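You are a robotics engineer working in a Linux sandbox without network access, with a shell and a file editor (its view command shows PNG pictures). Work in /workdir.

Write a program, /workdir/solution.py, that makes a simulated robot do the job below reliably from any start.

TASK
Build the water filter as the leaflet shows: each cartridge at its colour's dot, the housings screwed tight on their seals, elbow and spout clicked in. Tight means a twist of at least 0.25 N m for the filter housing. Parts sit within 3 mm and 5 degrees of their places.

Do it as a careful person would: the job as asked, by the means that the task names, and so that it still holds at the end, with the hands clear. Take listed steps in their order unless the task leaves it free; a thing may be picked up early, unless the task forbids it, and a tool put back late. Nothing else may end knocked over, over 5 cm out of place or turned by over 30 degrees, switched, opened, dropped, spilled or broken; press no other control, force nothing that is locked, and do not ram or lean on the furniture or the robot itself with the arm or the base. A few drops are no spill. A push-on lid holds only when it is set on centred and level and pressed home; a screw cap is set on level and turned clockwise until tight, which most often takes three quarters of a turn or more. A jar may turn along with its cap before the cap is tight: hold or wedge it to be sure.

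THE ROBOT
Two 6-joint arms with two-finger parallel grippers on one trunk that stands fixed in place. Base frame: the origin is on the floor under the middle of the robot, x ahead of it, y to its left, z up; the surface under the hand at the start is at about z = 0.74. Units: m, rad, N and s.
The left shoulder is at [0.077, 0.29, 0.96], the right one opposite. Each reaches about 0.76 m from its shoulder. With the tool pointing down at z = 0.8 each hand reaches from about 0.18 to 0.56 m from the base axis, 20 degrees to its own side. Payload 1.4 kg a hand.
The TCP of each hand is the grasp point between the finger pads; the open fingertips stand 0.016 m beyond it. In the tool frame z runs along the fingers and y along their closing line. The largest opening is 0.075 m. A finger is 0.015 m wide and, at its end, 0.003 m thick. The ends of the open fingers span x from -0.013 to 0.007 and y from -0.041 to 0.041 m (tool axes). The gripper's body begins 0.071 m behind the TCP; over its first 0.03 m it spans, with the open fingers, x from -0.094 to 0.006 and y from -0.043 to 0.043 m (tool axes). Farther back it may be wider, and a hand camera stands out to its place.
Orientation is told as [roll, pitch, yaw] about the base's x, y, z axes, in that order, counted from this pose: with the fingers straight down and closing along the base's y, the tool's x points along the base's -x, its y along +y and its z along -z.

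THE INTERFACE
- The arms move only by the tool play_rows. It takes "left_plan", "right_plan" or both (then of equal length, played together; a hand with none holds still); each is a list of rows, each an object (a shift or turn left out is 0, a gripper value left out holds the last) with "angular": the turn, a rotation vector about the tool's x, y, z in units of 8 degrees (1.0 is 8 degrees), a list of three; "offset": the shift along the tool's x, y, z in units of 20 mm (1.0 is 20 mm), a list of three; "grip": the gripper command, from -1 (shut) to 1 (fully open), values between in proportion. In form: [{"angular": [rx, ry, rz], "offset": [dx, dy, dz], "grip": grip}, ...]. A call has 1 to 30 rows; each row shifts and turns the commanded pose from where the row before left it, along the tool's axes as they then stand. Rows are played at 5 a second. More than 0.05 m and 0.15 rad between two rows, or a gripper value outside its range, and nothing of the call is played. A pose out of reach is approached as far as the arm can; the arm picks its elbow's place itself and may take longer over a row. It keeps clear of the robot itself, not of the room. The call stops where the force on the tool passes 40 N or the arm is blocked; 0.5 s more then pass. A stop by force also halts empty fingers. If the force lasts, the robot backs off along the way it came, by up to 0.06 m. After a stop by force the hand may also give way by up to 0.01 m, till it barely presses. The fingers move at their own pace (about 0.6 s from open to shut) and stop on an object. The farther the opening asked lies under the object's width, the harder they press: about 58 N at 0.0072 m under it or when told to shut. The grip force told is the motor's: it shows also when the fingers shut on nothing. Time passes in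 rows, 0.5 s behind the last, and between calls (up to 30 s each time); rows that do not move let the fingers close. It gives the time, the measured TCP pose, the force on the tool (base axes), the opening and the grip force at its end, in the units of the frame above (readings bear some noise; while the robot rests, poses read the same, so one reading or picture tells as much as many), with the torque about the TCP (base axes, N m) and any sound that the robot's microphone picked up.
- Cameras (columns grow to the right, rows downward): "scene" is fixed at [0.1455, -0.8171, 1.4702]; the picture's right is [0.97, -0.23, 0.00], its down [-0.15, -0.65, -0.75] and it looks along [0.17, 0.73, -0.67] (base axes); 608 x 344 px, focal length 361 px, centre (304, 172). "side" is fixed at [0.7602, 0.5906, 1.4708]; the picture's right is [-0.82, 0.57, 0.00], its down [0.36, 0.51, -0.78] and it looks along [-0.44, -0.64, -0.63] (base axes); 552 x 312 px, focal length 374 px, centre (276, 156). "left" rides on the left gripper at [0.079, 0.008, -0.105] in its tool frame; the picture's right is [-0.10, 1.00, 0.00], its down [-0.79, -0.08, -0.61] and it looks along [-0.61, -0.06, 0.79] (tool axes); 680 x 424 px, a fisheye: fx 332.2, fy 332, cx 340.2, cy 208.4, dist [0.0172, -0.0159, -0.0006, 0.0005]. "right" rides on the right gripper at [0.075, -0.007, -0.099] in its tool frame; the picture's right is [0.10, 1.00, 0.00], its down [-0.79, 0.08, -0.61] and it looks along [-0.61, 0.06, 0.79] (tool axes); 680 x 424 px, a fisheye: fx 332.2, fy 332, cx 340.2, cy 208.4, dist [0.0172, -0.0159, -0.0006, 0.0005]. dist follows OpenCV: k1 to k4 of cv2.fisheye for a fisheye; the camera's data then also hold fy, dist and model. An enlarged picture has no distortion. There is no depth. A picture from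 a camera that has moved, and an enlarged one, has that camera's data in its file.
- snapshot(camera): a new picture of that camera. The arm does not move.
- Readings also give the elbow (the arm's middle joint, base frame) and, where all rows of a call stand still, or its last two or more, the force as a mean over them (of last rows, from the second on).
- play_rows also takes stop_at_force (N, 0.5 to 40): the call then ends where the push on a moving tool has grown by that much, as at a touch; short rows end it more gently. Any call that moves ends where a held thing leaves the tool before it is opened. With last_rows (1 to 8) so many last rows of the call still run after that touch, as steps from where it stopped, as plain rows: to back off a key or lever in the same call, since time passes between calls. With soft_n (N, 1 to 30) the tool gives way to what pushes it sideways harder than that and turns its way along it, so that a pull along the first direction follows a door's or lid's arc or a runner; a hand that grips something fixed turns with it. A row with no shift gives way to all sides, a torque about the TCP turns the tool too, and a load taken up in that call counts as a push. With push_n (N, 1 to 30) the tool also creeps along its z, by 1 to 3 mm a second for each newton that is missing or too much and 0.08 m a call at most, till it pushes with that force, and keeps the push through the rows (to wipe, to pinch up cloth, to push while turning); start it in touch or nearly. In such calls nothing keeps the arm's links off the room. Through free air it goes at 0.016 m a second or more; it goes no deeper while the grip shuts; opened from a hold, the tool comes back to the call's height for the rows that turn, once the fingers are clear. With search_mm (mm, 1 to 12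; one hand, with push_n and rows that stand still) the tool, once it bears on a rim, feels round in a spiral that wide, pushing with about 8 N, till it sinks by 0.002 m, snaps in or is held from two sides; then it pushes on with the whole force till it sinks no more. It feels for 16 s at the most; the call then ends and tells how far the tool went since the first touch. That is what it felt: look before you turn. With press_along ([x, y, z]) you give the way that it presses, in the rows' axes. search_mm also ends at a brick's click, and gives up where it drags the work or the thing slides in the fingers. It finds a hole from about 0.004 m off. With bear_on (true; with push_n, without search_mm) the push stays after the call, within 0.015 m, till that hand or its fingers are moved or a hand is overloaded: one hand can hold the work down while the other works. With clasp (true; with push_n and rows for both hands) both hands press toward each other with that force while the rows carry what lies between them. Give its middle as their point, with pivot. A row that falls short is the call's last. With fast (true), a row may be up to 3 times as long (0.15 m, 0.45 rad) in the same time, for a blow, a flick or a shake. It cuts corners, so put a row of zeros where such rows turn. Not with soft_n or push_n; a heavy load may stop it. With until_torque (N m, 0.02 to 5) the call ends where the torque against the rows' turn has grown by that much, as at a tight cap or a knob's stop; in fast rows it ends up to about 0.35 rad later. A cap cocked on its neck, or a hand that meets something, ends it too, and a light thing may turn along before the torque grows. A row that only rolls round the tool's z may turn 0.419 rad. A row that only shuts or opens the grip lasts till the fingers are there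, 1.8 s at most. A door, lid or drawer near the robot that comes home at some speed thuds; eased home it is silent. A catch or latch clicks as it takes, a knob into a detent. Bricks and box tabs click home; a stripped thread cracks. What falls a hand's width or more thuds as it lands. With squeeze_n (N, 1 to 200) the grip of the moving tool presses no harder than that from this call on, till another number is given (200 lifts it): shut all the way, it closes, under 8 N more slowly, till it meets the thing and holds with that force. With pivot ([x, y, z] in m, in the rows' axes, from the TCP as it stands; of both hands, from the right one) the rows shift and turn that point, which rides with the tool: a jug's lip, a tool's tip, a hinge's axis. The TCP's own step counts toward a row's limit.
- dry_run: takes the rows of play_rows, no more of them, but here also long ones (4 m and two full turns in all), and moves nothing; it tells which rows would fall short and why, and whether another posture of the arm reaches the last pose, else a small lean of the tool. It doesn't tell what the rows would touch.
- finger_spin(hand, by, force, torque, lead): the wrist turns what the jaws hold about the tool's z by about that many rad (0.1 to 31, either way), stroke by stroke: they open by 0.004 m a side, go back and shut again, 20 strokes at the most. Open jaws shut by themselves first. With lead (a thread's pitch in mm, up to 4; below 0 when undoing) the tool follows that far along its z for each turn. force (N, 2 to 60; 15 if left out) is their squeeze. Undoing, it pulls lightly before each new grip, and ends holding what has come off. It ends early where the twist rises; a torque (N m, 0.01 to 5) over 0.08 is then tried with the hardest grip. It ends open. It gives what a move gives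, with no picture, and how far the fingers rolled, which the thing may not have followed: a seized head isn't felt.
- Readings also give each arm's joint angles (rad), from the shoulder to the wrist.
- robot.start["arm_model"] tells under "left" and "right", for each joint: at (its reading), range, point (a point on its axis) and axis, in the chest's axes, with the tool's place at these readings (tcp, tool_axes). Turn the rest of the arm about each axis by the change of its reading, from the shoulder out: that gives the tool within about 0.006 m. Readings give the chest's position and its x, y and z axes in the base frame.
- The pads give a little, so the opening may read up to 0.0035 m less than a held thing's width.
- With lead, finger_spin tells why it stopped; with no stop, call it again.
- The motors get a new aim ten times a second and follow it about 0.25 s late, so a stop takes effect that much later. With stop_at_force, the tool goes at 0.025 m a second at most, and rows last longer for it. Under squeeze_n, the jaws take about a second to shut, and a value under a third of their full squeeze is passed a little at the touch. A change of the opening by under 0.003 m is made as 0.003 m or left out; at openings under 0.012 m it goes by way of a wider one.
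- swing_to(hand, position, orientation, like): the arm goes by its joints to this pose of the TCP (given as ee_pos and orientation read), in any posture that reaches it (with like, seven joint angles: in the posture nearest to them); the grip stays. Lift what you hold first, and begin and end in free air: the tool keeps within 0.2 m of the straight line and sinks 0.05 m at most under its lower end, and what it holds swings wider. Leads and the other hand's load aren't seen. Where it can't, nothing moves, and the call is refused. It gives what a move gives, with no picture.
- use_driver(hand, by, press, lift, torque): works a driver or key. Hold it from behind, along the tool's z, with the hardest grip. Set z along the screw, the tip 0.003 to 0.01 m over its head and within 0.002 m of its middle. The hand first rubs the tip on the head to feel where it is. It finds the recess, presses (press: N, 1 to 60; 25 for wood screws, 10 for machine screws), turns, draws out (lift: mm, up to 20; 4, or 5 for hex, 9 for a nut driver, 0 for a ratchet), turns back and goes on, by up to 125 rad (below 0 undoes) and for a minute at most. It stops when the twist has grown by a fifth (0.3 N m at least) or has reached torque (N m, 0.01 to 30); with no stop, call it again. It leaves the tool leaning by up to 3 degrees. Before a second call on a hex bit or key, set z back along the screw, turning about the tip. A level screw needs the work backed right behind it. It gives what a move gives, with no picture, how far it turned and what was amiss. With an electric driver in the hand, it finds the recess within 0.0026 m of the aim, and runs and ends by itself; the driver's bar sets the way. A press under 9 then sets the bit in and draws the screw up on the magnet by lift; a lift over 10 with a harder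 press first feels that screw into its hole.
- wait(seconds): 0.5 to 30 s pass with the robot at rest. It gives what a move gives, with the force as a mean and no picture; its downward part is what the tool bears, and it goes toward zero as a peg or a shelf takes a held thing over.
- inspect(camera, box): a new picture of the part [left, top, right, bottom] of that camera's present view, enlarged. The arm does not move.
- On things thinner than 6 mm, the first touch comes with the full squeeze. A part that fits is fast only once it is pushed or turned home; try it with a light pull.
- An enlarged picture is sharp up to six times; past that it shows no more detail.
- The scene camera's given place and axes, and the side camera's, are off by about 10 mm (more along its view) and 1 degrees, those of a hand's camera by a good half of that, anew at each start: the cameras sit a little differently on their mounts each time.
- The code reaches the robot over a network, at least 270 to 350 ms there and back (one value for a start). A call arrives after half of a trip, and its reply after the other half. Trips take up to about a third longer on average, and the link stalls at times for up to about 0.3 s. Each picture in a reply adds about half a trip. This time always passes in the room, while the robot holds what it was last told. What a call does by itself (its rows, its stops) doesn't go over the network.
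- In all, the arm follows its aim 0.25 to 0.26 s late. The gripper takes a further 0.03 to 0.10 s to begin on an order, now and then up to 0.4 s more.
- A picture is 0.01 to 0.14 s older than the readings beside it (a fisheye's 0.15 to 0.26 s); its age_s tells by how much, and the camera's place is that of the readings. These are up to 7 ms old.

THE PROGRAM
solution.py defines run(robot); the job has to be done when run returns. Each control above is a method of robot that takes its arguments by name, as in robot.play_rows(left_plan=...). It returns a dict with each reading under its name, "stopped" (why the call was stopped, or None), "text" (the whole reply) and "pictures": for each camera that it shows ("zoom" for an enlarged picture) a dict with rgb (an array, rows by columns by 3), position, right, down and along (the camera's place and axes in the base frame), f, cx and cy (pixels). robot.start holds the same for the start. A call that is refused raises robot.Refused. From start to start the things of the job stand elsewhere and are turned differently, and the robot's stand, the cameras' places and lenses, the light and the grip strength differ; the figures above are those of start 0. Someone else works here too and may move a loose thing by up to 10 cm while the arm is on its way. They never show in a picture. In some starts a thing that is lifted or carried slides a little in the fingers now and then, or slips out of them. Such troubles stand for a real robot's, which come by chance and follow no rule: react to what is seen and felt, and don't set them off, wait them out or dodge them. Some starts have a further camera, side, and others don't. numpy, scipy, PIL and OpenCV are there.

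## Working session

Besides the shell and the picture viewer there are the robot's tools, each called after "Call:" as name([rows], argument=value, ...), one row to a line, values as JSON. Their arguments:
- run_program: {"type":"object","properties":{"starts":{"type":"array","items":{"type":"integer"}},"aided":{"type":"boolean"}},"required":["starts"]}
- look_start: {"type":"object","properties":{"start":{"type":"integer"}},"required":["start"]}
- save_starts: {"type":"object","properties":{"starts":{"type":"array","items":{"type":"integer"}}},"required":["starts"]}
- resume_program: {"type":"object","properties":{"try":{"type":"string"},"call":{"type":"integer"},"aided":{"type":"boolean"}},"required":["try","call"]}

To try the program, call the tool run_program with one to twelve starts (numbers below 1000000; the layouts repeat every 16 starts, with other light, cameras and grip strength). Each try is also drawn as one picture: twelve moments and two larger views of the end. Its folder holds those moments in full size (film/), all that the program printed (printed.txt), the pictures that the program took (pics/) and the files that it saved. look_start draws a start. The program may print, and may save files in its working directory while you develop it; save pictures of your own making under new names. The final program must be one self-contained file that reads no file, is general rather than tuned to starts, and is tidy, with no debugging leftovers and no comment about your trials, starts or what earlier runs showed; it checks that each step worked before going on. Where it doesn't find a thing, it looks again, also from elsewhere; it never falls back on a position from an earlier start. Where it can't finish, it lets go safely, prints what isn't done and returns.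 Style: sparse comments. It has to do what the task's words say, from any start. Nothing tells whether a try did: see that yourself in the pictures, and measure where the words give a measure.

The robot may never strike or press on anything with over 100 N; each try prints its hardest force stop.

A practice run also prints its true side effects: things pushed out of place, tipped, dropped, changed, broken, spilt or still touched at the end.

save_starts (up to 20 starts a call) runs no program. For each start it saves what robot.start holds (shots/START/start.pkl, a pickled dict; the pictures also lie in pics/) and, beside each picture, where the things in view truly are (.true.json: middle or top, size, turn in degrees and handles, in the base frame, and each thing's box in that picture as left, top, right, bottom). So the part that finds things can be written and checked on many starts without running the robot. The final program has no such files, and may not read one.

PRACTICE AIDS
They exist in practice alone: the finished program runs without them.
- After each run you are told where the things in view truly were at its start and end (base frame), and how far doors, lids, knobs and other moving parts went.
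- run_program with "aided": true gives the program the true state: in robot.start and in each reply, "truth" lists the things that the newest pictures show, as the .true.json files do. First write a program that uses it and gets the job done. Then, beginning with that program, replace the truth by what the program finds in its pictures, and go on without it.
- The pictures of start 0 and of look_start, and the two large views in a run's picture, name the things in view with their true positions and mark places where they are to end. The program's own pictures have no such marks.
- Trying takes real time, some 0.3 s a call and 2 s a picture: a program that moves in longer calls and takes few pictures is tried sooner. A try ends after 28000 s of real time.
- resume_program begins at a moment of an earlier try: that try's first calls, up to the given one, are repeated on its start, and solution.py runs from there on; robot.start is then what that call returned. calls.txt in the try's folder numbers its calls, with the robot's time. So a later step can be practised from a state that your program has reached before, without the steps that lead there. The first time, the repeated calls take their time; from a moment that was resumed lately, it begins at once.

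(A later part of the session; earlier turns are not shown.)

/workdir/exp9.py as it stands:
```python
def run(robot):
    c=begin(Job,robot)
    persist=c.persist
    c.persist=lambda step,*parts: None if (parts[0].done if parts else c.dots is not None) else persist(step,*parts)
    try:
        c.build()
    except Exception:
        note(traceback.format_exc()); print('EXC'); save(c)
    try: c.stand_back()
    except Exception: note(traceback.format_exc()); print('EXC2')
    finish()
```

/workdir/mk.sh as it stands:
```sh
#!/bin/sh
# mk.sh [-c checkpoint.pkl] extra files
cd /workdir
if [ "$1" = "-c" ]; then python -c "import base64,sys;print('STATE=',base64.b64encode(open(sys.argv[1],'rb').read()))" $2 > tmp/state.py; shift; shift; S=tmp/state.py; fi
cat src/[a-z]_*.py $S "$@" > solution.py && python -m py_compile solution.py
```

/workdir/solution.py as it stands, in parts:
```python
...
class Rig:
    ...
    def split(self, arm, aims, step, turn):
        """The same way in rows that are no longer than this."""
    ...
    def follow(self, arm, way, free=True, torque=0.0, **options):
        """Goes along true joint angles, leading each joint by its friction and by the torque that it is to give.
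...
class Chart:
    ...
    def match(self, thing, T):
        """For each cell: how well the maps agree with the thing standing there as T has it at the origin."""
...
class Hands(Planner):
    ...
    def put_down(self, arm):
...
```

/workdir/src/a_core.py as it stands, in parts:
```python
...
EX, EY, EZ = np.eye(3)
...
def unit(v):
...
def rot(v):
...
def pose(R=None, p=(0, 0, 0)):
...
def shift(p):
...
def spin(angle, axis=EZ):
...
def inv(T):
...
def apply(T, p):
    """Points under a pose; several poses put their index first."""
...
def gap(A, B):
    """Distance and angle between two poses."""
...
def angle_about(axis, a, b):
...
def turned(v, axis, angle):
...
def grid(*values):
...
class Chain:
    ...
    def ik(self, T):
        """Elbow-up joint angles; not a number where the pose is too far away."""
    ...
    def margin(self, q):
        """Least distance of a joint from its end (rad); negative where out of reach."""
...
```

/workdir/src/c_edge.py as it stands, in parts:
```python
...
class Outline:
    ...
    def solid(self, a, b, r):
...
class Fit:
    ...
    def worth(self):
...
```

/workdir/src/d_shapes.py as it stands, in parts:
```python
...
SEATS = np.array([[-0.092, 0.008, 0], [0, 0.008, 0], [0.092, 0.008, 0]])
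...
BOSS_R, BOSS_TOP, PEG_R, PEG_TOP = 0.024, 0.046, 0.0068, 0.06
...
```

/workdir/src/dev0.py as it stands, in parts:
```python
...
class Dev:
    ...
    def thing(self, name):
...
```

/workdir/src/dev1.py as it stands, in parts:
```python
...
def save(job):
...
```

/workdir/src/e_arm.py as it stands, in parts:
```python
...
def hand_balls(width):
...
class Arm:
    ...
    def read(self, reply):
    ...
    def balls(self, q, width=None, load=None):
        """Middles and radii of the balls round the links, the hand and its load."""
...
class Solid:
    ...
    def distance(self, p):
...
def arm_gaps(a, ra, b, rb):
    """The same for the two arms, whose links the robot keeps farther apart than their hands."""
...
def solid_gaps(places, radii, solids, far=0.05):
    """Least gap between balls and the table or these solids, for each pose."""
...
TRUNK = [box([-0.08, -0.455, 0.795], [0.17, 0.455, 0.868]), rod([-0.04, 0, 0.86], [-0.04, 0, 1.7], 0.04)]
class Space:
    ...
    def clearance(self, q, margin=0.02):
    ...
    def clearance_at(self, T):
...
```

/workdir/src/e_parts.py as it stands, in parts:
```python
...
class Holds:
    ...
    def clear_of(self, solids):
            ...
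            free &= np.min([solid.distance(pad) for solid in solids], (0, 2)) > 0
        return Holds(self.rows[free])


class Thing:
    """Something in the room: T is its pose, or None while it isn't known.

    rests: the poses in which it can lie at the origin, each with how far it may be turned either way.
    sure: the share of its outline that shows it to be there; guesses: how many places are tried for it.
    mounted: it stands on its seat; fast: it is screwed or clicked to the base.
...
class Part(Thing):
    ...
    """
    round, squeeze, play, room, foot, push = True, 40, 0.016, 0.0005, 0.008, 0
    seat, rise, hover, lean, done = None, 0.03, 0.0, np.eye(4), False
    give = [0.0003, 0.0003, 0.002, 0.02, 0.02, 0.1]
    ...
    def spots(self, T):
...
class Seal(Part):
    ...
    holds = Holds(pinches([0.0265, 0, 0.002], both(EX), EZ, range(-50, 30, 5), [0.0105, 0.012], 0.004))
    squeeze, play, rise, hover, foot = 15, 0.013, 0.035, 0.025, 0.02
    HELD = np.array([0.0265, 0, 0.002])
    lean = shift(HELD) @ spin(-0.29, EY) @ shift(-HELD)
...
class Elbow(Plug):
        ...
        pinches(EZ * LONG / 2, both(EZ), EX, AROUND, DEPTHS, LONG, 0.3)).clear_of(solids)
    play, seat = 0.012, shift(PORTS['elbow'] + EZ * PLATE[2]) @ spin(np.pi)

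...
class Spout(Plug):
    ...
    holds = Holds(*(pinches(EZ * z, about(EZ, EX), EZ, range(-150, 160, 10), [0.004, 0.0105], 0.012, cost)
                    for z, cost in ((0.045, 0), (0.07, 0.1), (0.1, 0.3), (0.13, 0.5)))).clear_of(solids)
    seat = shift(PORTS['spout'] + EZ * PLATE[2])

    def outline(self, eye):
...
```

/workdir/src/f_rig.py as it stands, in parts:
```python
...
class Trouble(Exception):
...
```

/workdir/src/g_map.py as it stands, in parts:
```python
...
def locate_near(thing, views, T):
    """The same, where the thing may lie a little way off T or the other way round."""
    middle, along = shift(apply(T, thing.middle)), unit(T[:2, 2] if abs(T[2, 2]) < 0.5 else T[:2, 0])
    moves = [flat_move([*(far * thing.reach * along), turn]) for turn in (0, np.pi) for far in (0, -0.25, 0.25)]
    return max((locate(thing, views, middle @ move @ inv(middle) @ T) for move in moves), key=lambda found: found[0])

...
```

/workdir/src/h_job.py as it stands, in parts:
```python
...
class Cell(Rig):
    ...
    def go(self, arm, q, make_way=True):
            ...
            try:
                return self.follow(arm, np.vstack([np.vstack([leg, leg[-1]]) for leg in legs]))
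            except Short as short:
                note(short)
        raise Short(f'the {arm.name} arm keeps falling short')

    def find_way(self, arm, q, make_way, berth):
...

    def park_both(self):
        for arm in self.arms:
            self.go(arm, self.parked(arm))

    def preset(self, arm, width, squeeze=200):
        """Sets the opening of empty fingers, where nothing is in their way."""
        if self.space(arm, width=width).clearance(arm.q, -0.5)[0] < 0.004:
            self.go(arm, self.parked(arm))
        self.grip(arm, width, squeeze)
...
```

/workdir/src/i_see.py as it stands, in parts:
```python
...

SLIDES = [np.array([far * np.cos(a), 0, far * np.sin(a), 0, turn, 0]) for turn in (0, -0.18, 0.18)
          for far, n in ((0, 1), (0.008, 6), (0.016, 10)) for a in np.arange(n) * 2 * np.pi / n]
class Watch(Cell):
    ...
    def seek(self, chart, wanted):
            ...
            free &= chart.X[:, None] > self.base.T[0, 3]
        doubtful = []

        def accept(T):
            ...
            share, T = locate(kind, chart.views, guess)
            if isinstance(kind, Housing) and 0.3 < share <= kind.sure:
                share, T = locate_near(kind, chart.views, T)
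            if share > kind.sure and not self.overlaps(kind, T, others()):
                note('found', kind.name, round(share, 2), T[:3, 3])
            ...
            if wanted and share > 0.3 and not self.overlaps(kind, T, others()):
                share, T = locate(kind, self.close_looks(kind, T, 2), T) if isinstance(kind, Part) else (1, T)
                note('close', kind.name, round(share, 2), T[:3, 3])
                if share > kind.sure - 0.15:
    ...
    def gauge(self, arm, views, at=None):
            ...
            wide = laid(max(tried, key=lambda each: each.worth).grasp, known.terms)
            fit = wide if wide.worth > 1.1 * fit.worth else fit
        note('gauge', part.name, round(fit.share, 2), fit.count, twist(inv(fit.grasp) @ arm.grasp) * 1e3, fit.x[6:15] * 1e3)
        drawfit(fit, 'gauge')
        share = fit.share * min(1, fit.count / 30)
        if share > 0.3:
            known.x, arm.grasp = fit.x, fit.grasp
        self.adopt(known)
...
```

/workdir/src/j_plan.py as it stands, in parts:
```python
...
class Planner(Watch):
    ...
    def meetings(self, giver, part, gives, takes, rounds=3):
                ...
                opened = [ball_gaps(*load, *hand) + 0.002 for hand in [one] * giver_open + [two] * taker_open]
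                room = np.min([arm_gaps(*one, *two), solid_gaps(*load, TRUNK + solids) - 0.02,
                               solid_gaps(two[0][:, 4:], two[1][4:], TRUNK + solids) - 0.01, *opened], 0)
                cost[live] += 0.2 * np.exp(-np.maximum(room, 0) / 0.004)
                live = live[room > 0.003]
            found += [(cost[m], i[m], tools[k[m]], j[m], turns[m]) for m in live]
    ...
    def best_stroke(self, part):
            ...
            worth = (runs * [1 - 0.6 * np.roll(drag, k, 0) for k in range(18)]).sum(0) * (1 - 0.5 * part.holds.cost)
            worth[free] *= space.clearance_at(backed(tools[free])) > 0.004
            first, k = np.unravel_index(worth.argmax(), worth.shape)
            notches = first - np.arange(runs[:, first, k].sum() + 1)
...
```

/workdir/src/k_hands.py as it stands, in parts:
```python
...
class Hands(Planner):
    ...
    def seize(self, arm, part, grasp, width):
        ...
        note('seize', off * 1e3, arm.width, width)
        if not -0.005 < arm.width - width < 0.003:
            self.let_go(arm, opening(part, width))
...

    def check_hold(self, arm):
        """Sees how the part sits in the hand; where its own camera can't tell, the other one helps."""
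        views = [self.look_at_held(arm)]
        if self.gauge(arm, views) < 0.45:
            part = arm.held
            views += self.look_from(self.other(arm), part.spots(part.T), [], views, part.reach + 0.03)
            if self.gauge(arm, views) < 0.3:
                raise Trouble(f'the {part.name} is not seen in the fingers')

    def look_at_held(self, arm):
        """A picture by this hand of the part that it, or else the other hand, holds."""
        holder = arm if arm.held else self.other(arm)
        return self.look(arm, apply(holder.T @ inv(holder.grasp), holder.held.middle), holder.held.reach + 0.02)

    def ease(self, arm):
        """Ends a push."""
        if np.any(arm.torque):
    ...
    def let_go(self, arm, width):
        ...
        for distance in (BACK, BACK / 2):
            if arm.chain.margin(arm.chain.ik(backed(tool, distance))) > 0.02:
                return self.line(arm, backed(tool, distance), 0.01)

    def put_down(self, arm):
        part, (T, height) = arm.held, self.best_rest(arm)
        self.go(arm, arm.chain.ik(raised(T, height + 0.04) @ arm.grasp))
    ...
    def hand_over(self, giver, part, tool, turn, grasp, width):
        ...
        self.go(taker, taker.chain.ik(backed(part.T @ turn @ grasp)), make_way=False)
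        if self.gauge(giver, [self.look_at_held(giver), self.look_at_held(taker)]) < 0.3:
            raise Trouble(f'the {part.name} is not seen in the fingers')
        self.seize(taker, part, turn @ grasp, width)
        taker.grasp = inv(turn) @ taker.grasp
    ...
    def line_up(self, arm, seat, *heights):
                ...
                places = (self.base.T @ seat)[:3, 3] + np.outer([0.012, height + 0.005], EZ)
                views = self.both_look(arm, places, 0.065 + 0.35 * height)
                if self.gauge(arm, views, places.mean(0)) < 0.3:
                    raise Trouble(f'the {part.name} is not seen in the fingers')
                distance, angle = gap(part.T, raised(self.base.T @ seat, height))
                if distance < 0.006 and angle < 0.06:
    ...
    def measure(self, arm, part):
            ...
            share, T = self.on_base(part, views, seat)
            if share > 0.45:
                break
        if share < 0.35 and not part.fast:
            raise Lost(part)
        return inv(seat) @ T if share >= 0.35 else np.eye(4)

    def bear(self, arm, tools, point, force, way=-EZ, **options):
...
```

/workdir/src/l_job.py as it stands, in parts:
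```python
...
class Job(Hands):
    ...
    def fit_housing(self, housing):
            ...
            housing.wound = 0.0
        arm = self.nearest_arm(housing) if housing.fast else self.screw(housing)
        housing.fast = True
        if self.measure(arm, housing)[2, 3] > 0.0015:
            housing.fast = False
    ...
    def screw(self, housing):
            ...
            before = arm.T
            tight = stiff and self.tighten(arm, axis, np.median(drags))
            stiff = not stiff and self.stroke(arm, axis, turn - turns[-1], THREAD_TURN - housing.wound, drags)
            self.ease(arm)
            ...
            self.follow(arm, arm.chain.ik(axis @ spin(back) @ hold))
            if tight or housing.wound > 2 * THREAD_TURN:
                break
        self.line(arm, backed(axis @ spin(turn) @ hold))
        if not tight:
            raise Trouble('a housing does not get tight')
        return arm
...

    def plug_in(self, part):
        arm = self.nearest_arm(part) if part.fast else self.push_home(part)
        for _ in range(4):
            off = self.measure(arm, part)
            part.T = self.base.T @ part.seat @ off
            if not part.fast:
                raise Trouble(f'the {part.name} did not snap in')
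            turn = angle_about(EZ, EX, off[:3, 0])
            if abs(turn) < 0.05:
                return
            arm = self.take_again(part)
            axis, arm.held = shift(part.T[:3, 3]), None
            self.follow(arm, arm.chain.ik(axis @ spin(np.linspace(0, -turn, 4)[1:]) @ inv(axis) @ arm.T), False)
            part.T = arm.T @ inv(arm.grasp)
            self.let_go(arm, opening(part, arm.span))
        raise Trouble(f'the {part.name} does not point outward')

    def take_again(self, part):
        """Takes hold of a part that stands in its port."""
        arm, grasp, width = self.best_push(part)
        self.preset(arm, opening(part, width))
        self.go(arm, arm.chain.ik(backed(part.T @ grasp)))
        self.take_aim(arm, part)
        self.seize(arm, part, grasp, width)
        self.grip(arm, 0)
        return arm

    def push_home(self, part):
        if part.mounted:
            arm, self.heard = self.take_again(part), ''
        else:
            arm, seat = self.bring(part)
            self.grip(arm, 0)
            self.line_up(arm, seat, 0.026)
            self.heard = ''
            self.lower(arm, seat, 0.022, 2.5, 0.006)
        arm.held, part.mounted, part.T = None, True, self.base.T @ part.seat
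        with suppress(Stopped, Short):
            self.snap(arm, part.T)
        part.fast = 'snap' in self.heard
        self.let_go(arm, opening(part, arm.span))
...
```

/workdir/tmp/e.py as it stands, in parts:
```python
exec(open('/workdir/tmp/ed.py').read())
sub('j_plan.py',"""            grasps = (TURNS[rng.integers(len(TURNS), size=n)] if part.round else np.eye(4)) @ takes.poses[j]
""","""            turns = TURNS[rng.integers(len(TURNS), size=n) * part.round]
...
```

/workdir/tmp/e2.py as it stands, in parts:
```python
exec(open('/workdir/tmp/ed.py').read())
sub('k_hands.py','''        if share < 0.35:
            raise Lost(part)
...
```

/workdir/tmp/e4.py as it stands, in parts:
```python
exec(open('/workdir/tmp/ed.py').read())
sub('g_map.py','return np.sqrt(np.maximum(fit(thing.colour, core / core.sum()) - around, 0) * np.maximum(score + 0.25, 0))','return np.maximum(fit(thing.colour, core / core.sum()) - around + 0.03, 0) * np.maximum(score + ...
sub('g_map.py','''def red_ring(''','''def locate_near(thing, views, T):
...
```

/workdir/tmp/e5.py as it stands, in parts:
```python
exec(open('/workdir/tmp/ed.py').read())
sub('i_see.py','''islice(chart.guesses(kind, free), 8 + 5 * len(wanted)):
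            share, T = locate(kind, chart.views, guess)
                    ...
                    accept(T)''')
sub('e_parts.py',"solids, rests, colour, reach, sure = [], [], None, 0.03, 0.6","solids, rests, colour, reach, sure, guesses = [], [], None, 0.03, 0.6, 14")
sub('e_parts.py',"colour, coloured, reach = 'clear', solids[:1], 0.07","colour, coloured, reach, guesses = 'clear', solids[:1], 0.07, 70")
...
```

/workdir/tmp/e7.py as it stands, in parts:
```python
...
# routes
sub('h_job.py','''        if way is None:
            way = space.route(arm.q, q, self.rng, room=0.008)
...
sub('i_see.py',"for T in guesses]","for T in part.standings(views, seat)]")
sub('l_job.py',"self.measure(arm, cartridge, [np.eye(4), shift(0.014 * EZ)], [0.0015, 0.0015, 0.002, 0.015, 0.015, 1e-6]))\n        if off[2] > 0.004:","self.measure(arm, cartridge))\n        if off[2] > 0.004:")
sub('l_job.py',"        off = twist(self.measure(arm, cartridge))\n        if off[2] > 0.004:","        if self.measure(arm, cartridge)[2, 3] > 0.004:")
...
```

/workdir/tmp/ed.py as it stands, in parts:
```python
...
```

```bash
cd /workdir && cat > tmp/e1.py <<'E'
exec(open('/workdir/tmp/ed.py').read())
# holds
sub('e_parts.py','''        return Holds(self.rows[free])
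''','''        return Holds(self.rows[free])

    def far_from(self, solids, room):
        """Those in which the open hand keeps this far from these solids, also on its way back."""
        places, radii = hand_balls(0.03)
        places = np.concatenate([apply(backed(self.poses, d), places) for d in np.linspace(0, BACK, 5)], 1)
        return Holds(self.rows[np.min([solid.distance(places) - np.tile(radii, 5) for solid in solids], (0, 2)) > room])
''')
sub('e_parts.py','''(0.1, 0.3), (0.13, 0.5)))).clear_of(solids)
    seat =''','''(0.1, 0.3), (0.13, 0.5))))
    holds = holds.clear_of(solids).far_from(solids[3:5] + solids[7:], 0.008)
    berth, seat = 0.012,''')
sub('e_parts.py','''    round, squeeze, play, room, foot, push = True, 40, 0.016, 0.0005, 0.008, 0
''','''    round, squeeze, play, room, berth, foot, push = True, 40, 0.016, 0.0005, 0.005, 0.008, 0
''')
sub('e_parts.py','''    squeeze, play, rise, hover, foot = 15, 0.013, 0.035, 0.025, 0.02
''','''    squeeze, play, berth, rise, hover, foot = 15, 0.013, 0.003, 0.035, 0.025, 0.02
''')
sub('e_parts.py','''    play, seat = 0.012, shift''','''    play, berth, seat = 0.012, 0.003, shift''')
sub('j_plan.py','''                room = np.min([arm_gaps(*one, *two), solid_gaps(*load, TRUNK + solids) - 0.02,
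                               solid_gaps(two[0][:, 4:], two[1][4:], TRUNK + solids) - 0.01, *opened], 0)
                cost[live] += 0.2 * np.exp(-np.maximum(room, 0) / 0.004)
''','''                apart = np.maximum(arm_gaps(*one, *two), 0)
                room = np.min([apart, solid_gaps(*load, TRUNK + solids) - 0.02,
                               solid_gaps(two[0][:, 4:], two[1][4:], TRUNK + solids) - 0.01, *opened], 0)
                cost[live] += 0.2 * np.exp(-np.maximum(room, 0) / 0.004) + 0.35 * np.exp(-apart / part.berth)
''')
sub('j_plan.py','''            worth[free] *= space.clearance_at(backed(tools[free])) > 0.004
''','''            worth[free] *= space.clearance(arm.chain.ik(backed(tools[free])), 0.06) > 0.004
''')
sub('k_hands.py','''        if not -0.005 < arm.width - width < 0.003:''','''        if not -0.0045 < arm.width - width < 0.002 + 0.002 * part.mounted:''')
cut('k_hands.py','''    def check_hold(self, arm):''','''    def look_at_held''','''    def check_hold(self, arm):
        """Sees how the part sits in the hand; where its own camera can't tell, the other one helps."""
        views = [self.look_at_held(arm)]
        if self.gauge(arm, views) < 0.5:
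            self.confirm(arm, views + self.second_look(arm, views))

    def confirm(self, arm, views, at=None):
        if self.gauge(arm, views, at) < SEEN_HELD:
            raise Trouble(f'the {arm.held.name} is not seen in the fingers')

    def second_look(self, arm, views):
        """The other hand's picture of the held part."""
        part = arm.held
        return self.look_from(self.other(arm), part.spots(arm.T @ inv(arm.grasp)), [], views, part.reach + 0.035)

''')
sub('k_hands.py','''        if self.gauge(giver, [self.look_at_held(giver), self.look_at_held(taker)]) < 0.3:
            raise Trouble(f'the {part.name} is not seen in the fingers')
''','''        self.confirm(giver, [self.look_at_held(giver), self.look_at_held(taker)])
''')
sub('k_hands.py','''                views = self.both_look(arm, places, 0.065 + 0.35 * height)
                if self.gauge(arm, views, places.mean(0)) < 0.3:
                    raise Trouble(f'the {part.name} is not seen in the fingers')
''','''                self.confirm(arm, self.both_look(arm, places, 0.065 + 0.35 * height), places.mean(0))
                self.make_room(arm, np.array([goal(each) for each in np.linspace(0, height, 4)]))
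''')
sub('k_hands.py','''            if arm.chain.margin(arm.chain.ik(backed(tool, distance))) > 0.02:
                return self.line(arm, backed(tool, distance), 0.01)
''','''            if arm.chain.margin(arm.chain.ik(backed(tool, distance))) > 0.02:
                with suppress(Short):
                    self.line(arm, backed(tool, distance), 0.01)
                return
''')
sub('k_hands.py','''            if share > 0.45:
                break
        if share < 0.35 and not part.fast:
            raise Lost(part)
        return inv(seat) @ T if share >= 0.35 else np.eye(4)
''','''            if share > 0.48:
                break
        else:
            for turn in [] if part.round else (-3, -2, -1, 1, 2, 3):
                share, T = max((share, T), self.on_base(part, views, seat @ spin(turn)), key=lambda found: found[0])
        if share < 0.35 and not part.fast:
            raise Lost(part)
        return inv(seat) @ T if share >= 0.35 else np.eye(4)
''')
sub('h_job.py','''    def park_both(self):''','''    def make_room(self, arm, tools):
        """Parks the other arm if it is near this one at any of these poses."""
        other = self.other(arm)
        if (arm_gaps(*arm.balls(arm.chain.ik(tools)), *other.balls(other.q)) < 0.015).any():
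            self.park(other)

    def park_both(self):''')
cut('g_map.py','''    middle, along = shift(apply(T, thing.middle)), unit(T[:2, 2]''','''    return max((locate''','''    middle, lies = shift(apply(T, thing.middle)), abs(T[2, 2]) < 0.5
    along = thing.reach * unit(T[:3, 2 if lies else 0] * [1, 1, 0])
    moves = [shift(far * along) @ spin(turn, EZ if lies else EX) for turn in (0, np.pi) for far in (0, -0.25, 0.25)]
''')
sub('i_see.py','''                share, T = locate(kind, self.close_looks(kind, T, 2), T) if isinstance(kind, Part) else (1, T)
''','''                share, T = find(kind, self.close_looks(kind, T, 2), T) if isinstance(kind, Part) else (1, T)
''')
sub('i_see.py','''        doubtful = []
''','''        doubtful, find = [], locate_near if isinstance(kind, Housing) else locate
''')
sub('i_see.py','''            if isinstance(kind, Housing) and 0.3 < share <= kind.sure:
                share, T = locate_near(kind, chart.views, T)
''','''            if 0.3 < share <= kind.sure:
                share, T = find(kind, chart.views, T)
''')
sub('i_see.py','''SLIDES = [''','''SEEN_HELD = 0.4
SLIDES = [''')
sub('i_see.py','''            fit = wide if wide.worth > 1.1 * fit.worth else fit
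''','''            fit = wide if wide.worth > 1.1 * fit.worth else fit
        if fit.share < 0.5 and not part.round:
            tried = [laid(turn @ arm.grasp, []) for turn in spin(np.radians(range(0, 360, 8)))]
            swung = laid(max(tried, key=lambda each: each.worth).grasp, known.terms)
            fit = swung if swung.worth > 1.25 * fit.worth else fit
''')
sub('i_see.py','''        if share > 0.3:
            known.x''','''        if share >= SEEN_HELD:
            known.x''')
# screw
sub('l_job.py','''        arm = self.nearest_arm(housing) if housing.fast else self.screw(housing)
        housing.fast = True
''','''        arm = self.nearest_arm(housing) if housing.fast else self.screw(housing)
''')
sub('l_job.py','''            tight = stiff and self.tighten(arm, axis, np.median(drags))
''','''            housing.fast = stiff and self.tighten(arm, axis, np.median(drags))
''')
sub('l_job.py','''            if tight or housing.wound > 2 * THREAD_TURN:
                break
        self.line(arm, backed(axis @ spin(turn) @ hold))
        if not tight:
''','''            if housing.fast or housing.wound > 2 * THREAD_TURN:
                break
        with suppress(Short):
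            self.line(arm, backed(axis @ spin(turn) @ hold))
        if not housing.fast:
''')
cut('l_job.py','''    def plug_in(self, part):''',None,'''    def plug_in(self, part):
        arm = self.nearest_arm(part) if part.fast else self.push_home(part)
        off = self.measure(arm, part)
        part.T = self.base.T @ part.seat @ off
        if not part.fast:
            raise Trouble(f'the {part.name} did not snap in')
        if abs(angle_about(EZ, EX, off[:3, 0])) > np.radians(5):
            print(f'The {part.name} has snapped in, but it does not point straight outward.')

    def push_home(self, part):
        self.heard = ''
        if part.mounted and gap(part.T, self.base.T @ part.seat)[1] < 0.3:
            arm = self.take_again(part)
        else:
            part.mounted = False
            arm, seat = self.bring(part)
            self.grip(arm, 0)
            self.line_up(arm, seat, 0.026)
            self.lower(arm, seat, 0.022, 2.5, 0.006)
        save(self)
        with suppress(Trouble):
            self.snap(arm)
        part.mounted, part.fast, part.T = True, 'snap' in self.heard, self.base.T @ part.seat
        self.let_go(arm, opening(part, arm.span))
        return arm

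    def take_again(self, part):
        """Takes a firmer hold of a part that stands in its port."""
        arm, grasp, width = self.best_push(part)
        self.preset(arm, opening(part, width))
        self.go(arm, arm.chain.ik(backed(part.T @ grasp)))
        self.take_aim(arm, part)
        self.seize(arm, part, grasp, width)
        self.grip(arm, 0)
        return arm

    def snap(self, arm):
        """Wobbles a held stem down its hole under a growing push, till it is heard to snap in.

        It can't be turned after that, so its heading is looked at on the way. A weak arm pushes a little aslant.
        """
        part = arm.held
        slant, azimuth = grid([0, 0.1, 0.2, 0.3], np.radians(range(0, 360, 30)))
        ways = slant[:, None] * turned(EX, EZ, azimuth) - EZ
        strength = arm.strength(arm.q, (self.base.T @ part.seat)[:3, 3], ways[:, None])
        most = min(strength.max(), 32)
        note('strength', strength[0], most)
        for k, force in enumerate([*np.arange(10, most, 2), most, most, most]):
            if 'snap' in self.heard:
                return
            if k % 2 == 0:
                views = [self.look_at_held(arm)]
                self.gauge(arm, views + self.second_look(arm, views), apply(self.base.T @ part.seat, part.middle))
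            seat, stem = self.base.T @ part.seat, apply(inv(arm.grasp), 0.01 * EZ)
            way = ways[np.argmin(np.where(strength >= force, slant - 0.001 * strength, np.inf))]
            there = 2 * k + np.linspace(0, 2 * np.pi, 9)
            leans = (0.025, 0.035, 0.02)[k % 3] * turned(EX, EZ, np.r_[there, there[-2::-1]])
            wobble = pose(rot(np.vstack([0 * EZ, 0 * EZ, leans, 0 * EZ])))
            place = shift(apply(arm.T, stem) - seat[:3, 3] - 0.011 * EZ) @ seat
            self.bear(arm, place @ wobble @ arm.grasp, stem, force, way)
            note('snap', round(force, 1), way, twist(inv(seat) @ arm.T @ inv(arm.grasp)) * 1e3, arm.force)
''')
E
python tmp/e1.py && sh mk.sh src/dev1.py exp9.py && python - <<'E'
exec(open('/workdir/tmp/lib.py').read())
h=Spout.holds; z=np.round(h.poses[:,2,3]+0,2); print(len(h.cost),[(c,int((np.abs(h.cost-c)<0.04).sum())) for c in np.unique(h.cost.round(2))])
E
cat > tmp/q9.py <<'E'
exec(open('/workdir/tmp/lib.py').read())
N=[]
def note(*a): N.append(a)
for r in RUNS[int(sys.argv[1])::4]:
    c=offline(r,Job); B=c.base.T; line=r[-2:]
    for k in range(3):
        c.seals[k].T=B@shift(SEATS[k]+EZ*.03); c.cartridges[k].T=B@shift(SEATS[k]+EZ*BOSS_TOP); c.housings[k].T=B@shift(SEATS[k]+EZ*.034)
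    for p in (c.elbow,c.spout):
        try:
            ends=c.ends(p,p.seat); a,g,w=c.best_pick(p,ends); line+=f' | {p.name} ends '+str([(int(np.isfinite(e).sum()),round(float(e.min()),1)) for e in ends.values()])+' pick '+a.name
            for _ in range(3):
                hold=single(g,w); cost,_=c.stances(a,p,B@p.seat,hold,p.rise,slack=.003)
                if np.isfinite(cost[0]): line+=' S%.0f'%a.strength(a.chain.ik(B@p.seat@g),(B@p.seat)[:3,3]); break
                tool,turn,g2,w2=c.best_meeting(a,p,hold,ends); o=c.other(a)
                gp=arm_gaps(*a.balls(a.chain.ik(tool),w,NO_LOAD),*o.balls(o.chain.ik(tool@inv(g)@turn@g2),w2,NO_LOAD))
                line+=' >%.0fmm'%(gp*1e3); a,g,w=o,g2,w2
        except Trouble as e: line+=' NO'
        p.T=B@p.seat; a,g,w=c.best_push(p); line+=' best %.0f'%a.strength(a.chain.ik(p.T@g),p.T[:3,3])
    print(line,flush=True)
E
nproc; for k in 0 1 2 3; do OMP_NUM_THREADS=1 python tmp/q9.py $k > tmp/q9_$k.txt 2>&1 & done; wait; cat tmp/q9_?.txt | sort
```

```text
1372 [(np.float64(0.05), 115), (np.float64(0.15), 190), (np.float64(0.33), 348), (np.float64(0.35), 348), (np.float64(0.43), 204), (np.float64(0.55), 154), (np.float64(0.63), 196), (np.float64(0.83), 165)]
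2
16 | elbow ends [(40, 1.3), (0, inf)] pick right >6mm S16 best 22 | spout ends [(17, 1.2), (16, 1.1)] pick right S10 best 15
17 | elbow ends [(0, inf), (16, 1.4)] pick right >14mm >12mm S15 best 17 | spout ends [(51, 0.6), (12, 1.3)] pick right >31mm S22 best 29
18 | elbow ends [(193, 0.5), (4, 1.4)] pick right >7mm S23 best 24 | spout ends [(18, 1.1), (7, 1.1)] pick right >51mm S8 best 21
19 | elbow ends [(16, 1.3), (63, 0.6)] pick right >16mm S17 best 31 | spout ends [(20, 0.9), (8, 1.8)] pick right >36mm S16 best 16
20 | elbow ends [(187, 0.5), (0, inf)] pick right >7mm S26 best 27 | spout ends [(14, 1.1), (5, 1.3)] pick right >51mm S9 best 14
21 | elbow ends [(41, 1.5), (0, inf)] pick right >14mm S12 best 16 | spout ends [(18, 1.4), (12, 1.2)] pick right >51mm S8 best 15
22 | elbow ends [(191, 0.5), (0, inf)] pick right >10mm S25 best 26 | spout ends [(17, 1.1), (14, 1.2)] pick right >51mm S9 best 11
23 | elbow ends [(185, 0.5), (8, 1.2)] pick right >10mm S24 best 28 | spout ends [(17, 1.0), (5, 1.1)] pick right >51mm S8 best 38
24 | elbow ends [(181, 0.5), (5, 1.6)] pick right >8mm S23 best 24 | spout ends [(17, 1.2), (19, 1.3)] pick right >51mm S8 best 15
25 | elbow ends [(47, 0.4), (99, 0.6)] pick right >10mm S31 best 31 | spout ends [(23, 0.8), (2, 2.4)] pick right >29mm S27 best 31
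26 | elbow ends [(0, inf), (40, 1.5)] pick right >14mm >12mm S11 best 17 | spout ends [(13, 1.2), (14, 1.3)] pick right >6mm S10 best 15
27 | elbow ends [(8, 1.4), (163, 0.7)] pick right >11mm S11 best 18 | spout ends [(9, 1.2), (5, 2.3)] pick right >52mm S18 best 18
28 | elbow ends [(0, inf), (11, 1.4)] pick right >5mm >13mm S14 best 15 | spout ends [(42, 0.7), (18, 1.0)] pick right >31mm S18 best 20
29 | elbow ends [(105, 0.6), (0, inf)] pick right >8mm S24 best 24 | spout ends [(21, 1.0), (5, 1.2)] pick right >51mm S10 best 18
30 | elbow ends [(0, inf), (41, 0.6)] pick right >13mm >10mm S25 best 25 | spout ends [(42, 0.6), (21, 1.2)] pick right >26mm S18 best 27
31 | elbow ends [(77, 0.5), (14, 0.8)] pick right >10mm S21 best 26 | spout ends [(6, 1.9), (19, 0.8)] pick right >55mm S12 best 40
```

```bash
cd /workdir && cat > src/m_run.py <<'E'


def run(robot):
    job = Job(robot)
    try:
        job.build()
    except Exception as trouble:
        print(f'Stopped: {trouble}.')
    job.stand_back()
    left = [thing.name for thing in job.things if isinstance(thing, Part) and not thing.done]
    print(f'Not fitted: {", ".join(left)}.' if left else 'All parts are fitted.')
E
cat > tmp/e2.py <<'E'
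exec(open('/workdir/tmp/ed.py').read())
sub('h_job.py','''            try:
                return self.follow(arm, np.vstack([np.vstack([leg, leg[-1]]) for leg in legs]))
            except Short as short:
                note(short)
''','''            with suppress(Short):
                return self.follow(arm, np.vstack([np.vstack([leg, leg[-1]]) for leg in legs]))
            note('short', berth)
''')
sub('l_job.py','''        for arm in self.arms:
            with suppress(Trouble):
                if arm.held:
                    self.put_down(arm)
                self.go(arm, self.parked(arm))
''','''        for arm in self.arms:
            with suppress(Trouble, ValueError):
                if arm.held:
                    self.put_down(arm)
            with suppress(Trouble, ValueError):
                self.go(arm, self.parked(arm))
''')
E
python tmp/e2.py
cat > final.py <<'E'
"""Builds solution.py without the development lines."""
import glob, re, py_compile
head = open('/workdir/src/HEAD.txt').read()
text = ''.join(open(f).read() for f in sorted(glob.glob('/workdir/src/[a-z]_*.py')))
lines = [l for l in text.split('\n') if not re.match(r'\s+(note\(|drawfit\(|save\(self\))', l)]
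open('/workdir/solution.py', 'w').write(head + '\n'.join(lines))
py_compile.compile('/workdir/solution.py', doraise=True)
E
cat > src/HEAD.txt <<'E'
"""Builds the water filter: seals, cartridges, housings, elbow and spout.

The hand cameras find the things by their outlines and, by looking at the base, where the hands truly are.
Each part is then taken, passed to the other hand if need be, fitted and looked at before the next one.
"""
E
python final.py && grep -nE "note|drawfit|true_of|traceback|save\(" solution.py; python -m pyflakes solution.py 2>/dev/null | head; sh mk.sh src/dev1.py exp9.py
```

```text
(no output)
```

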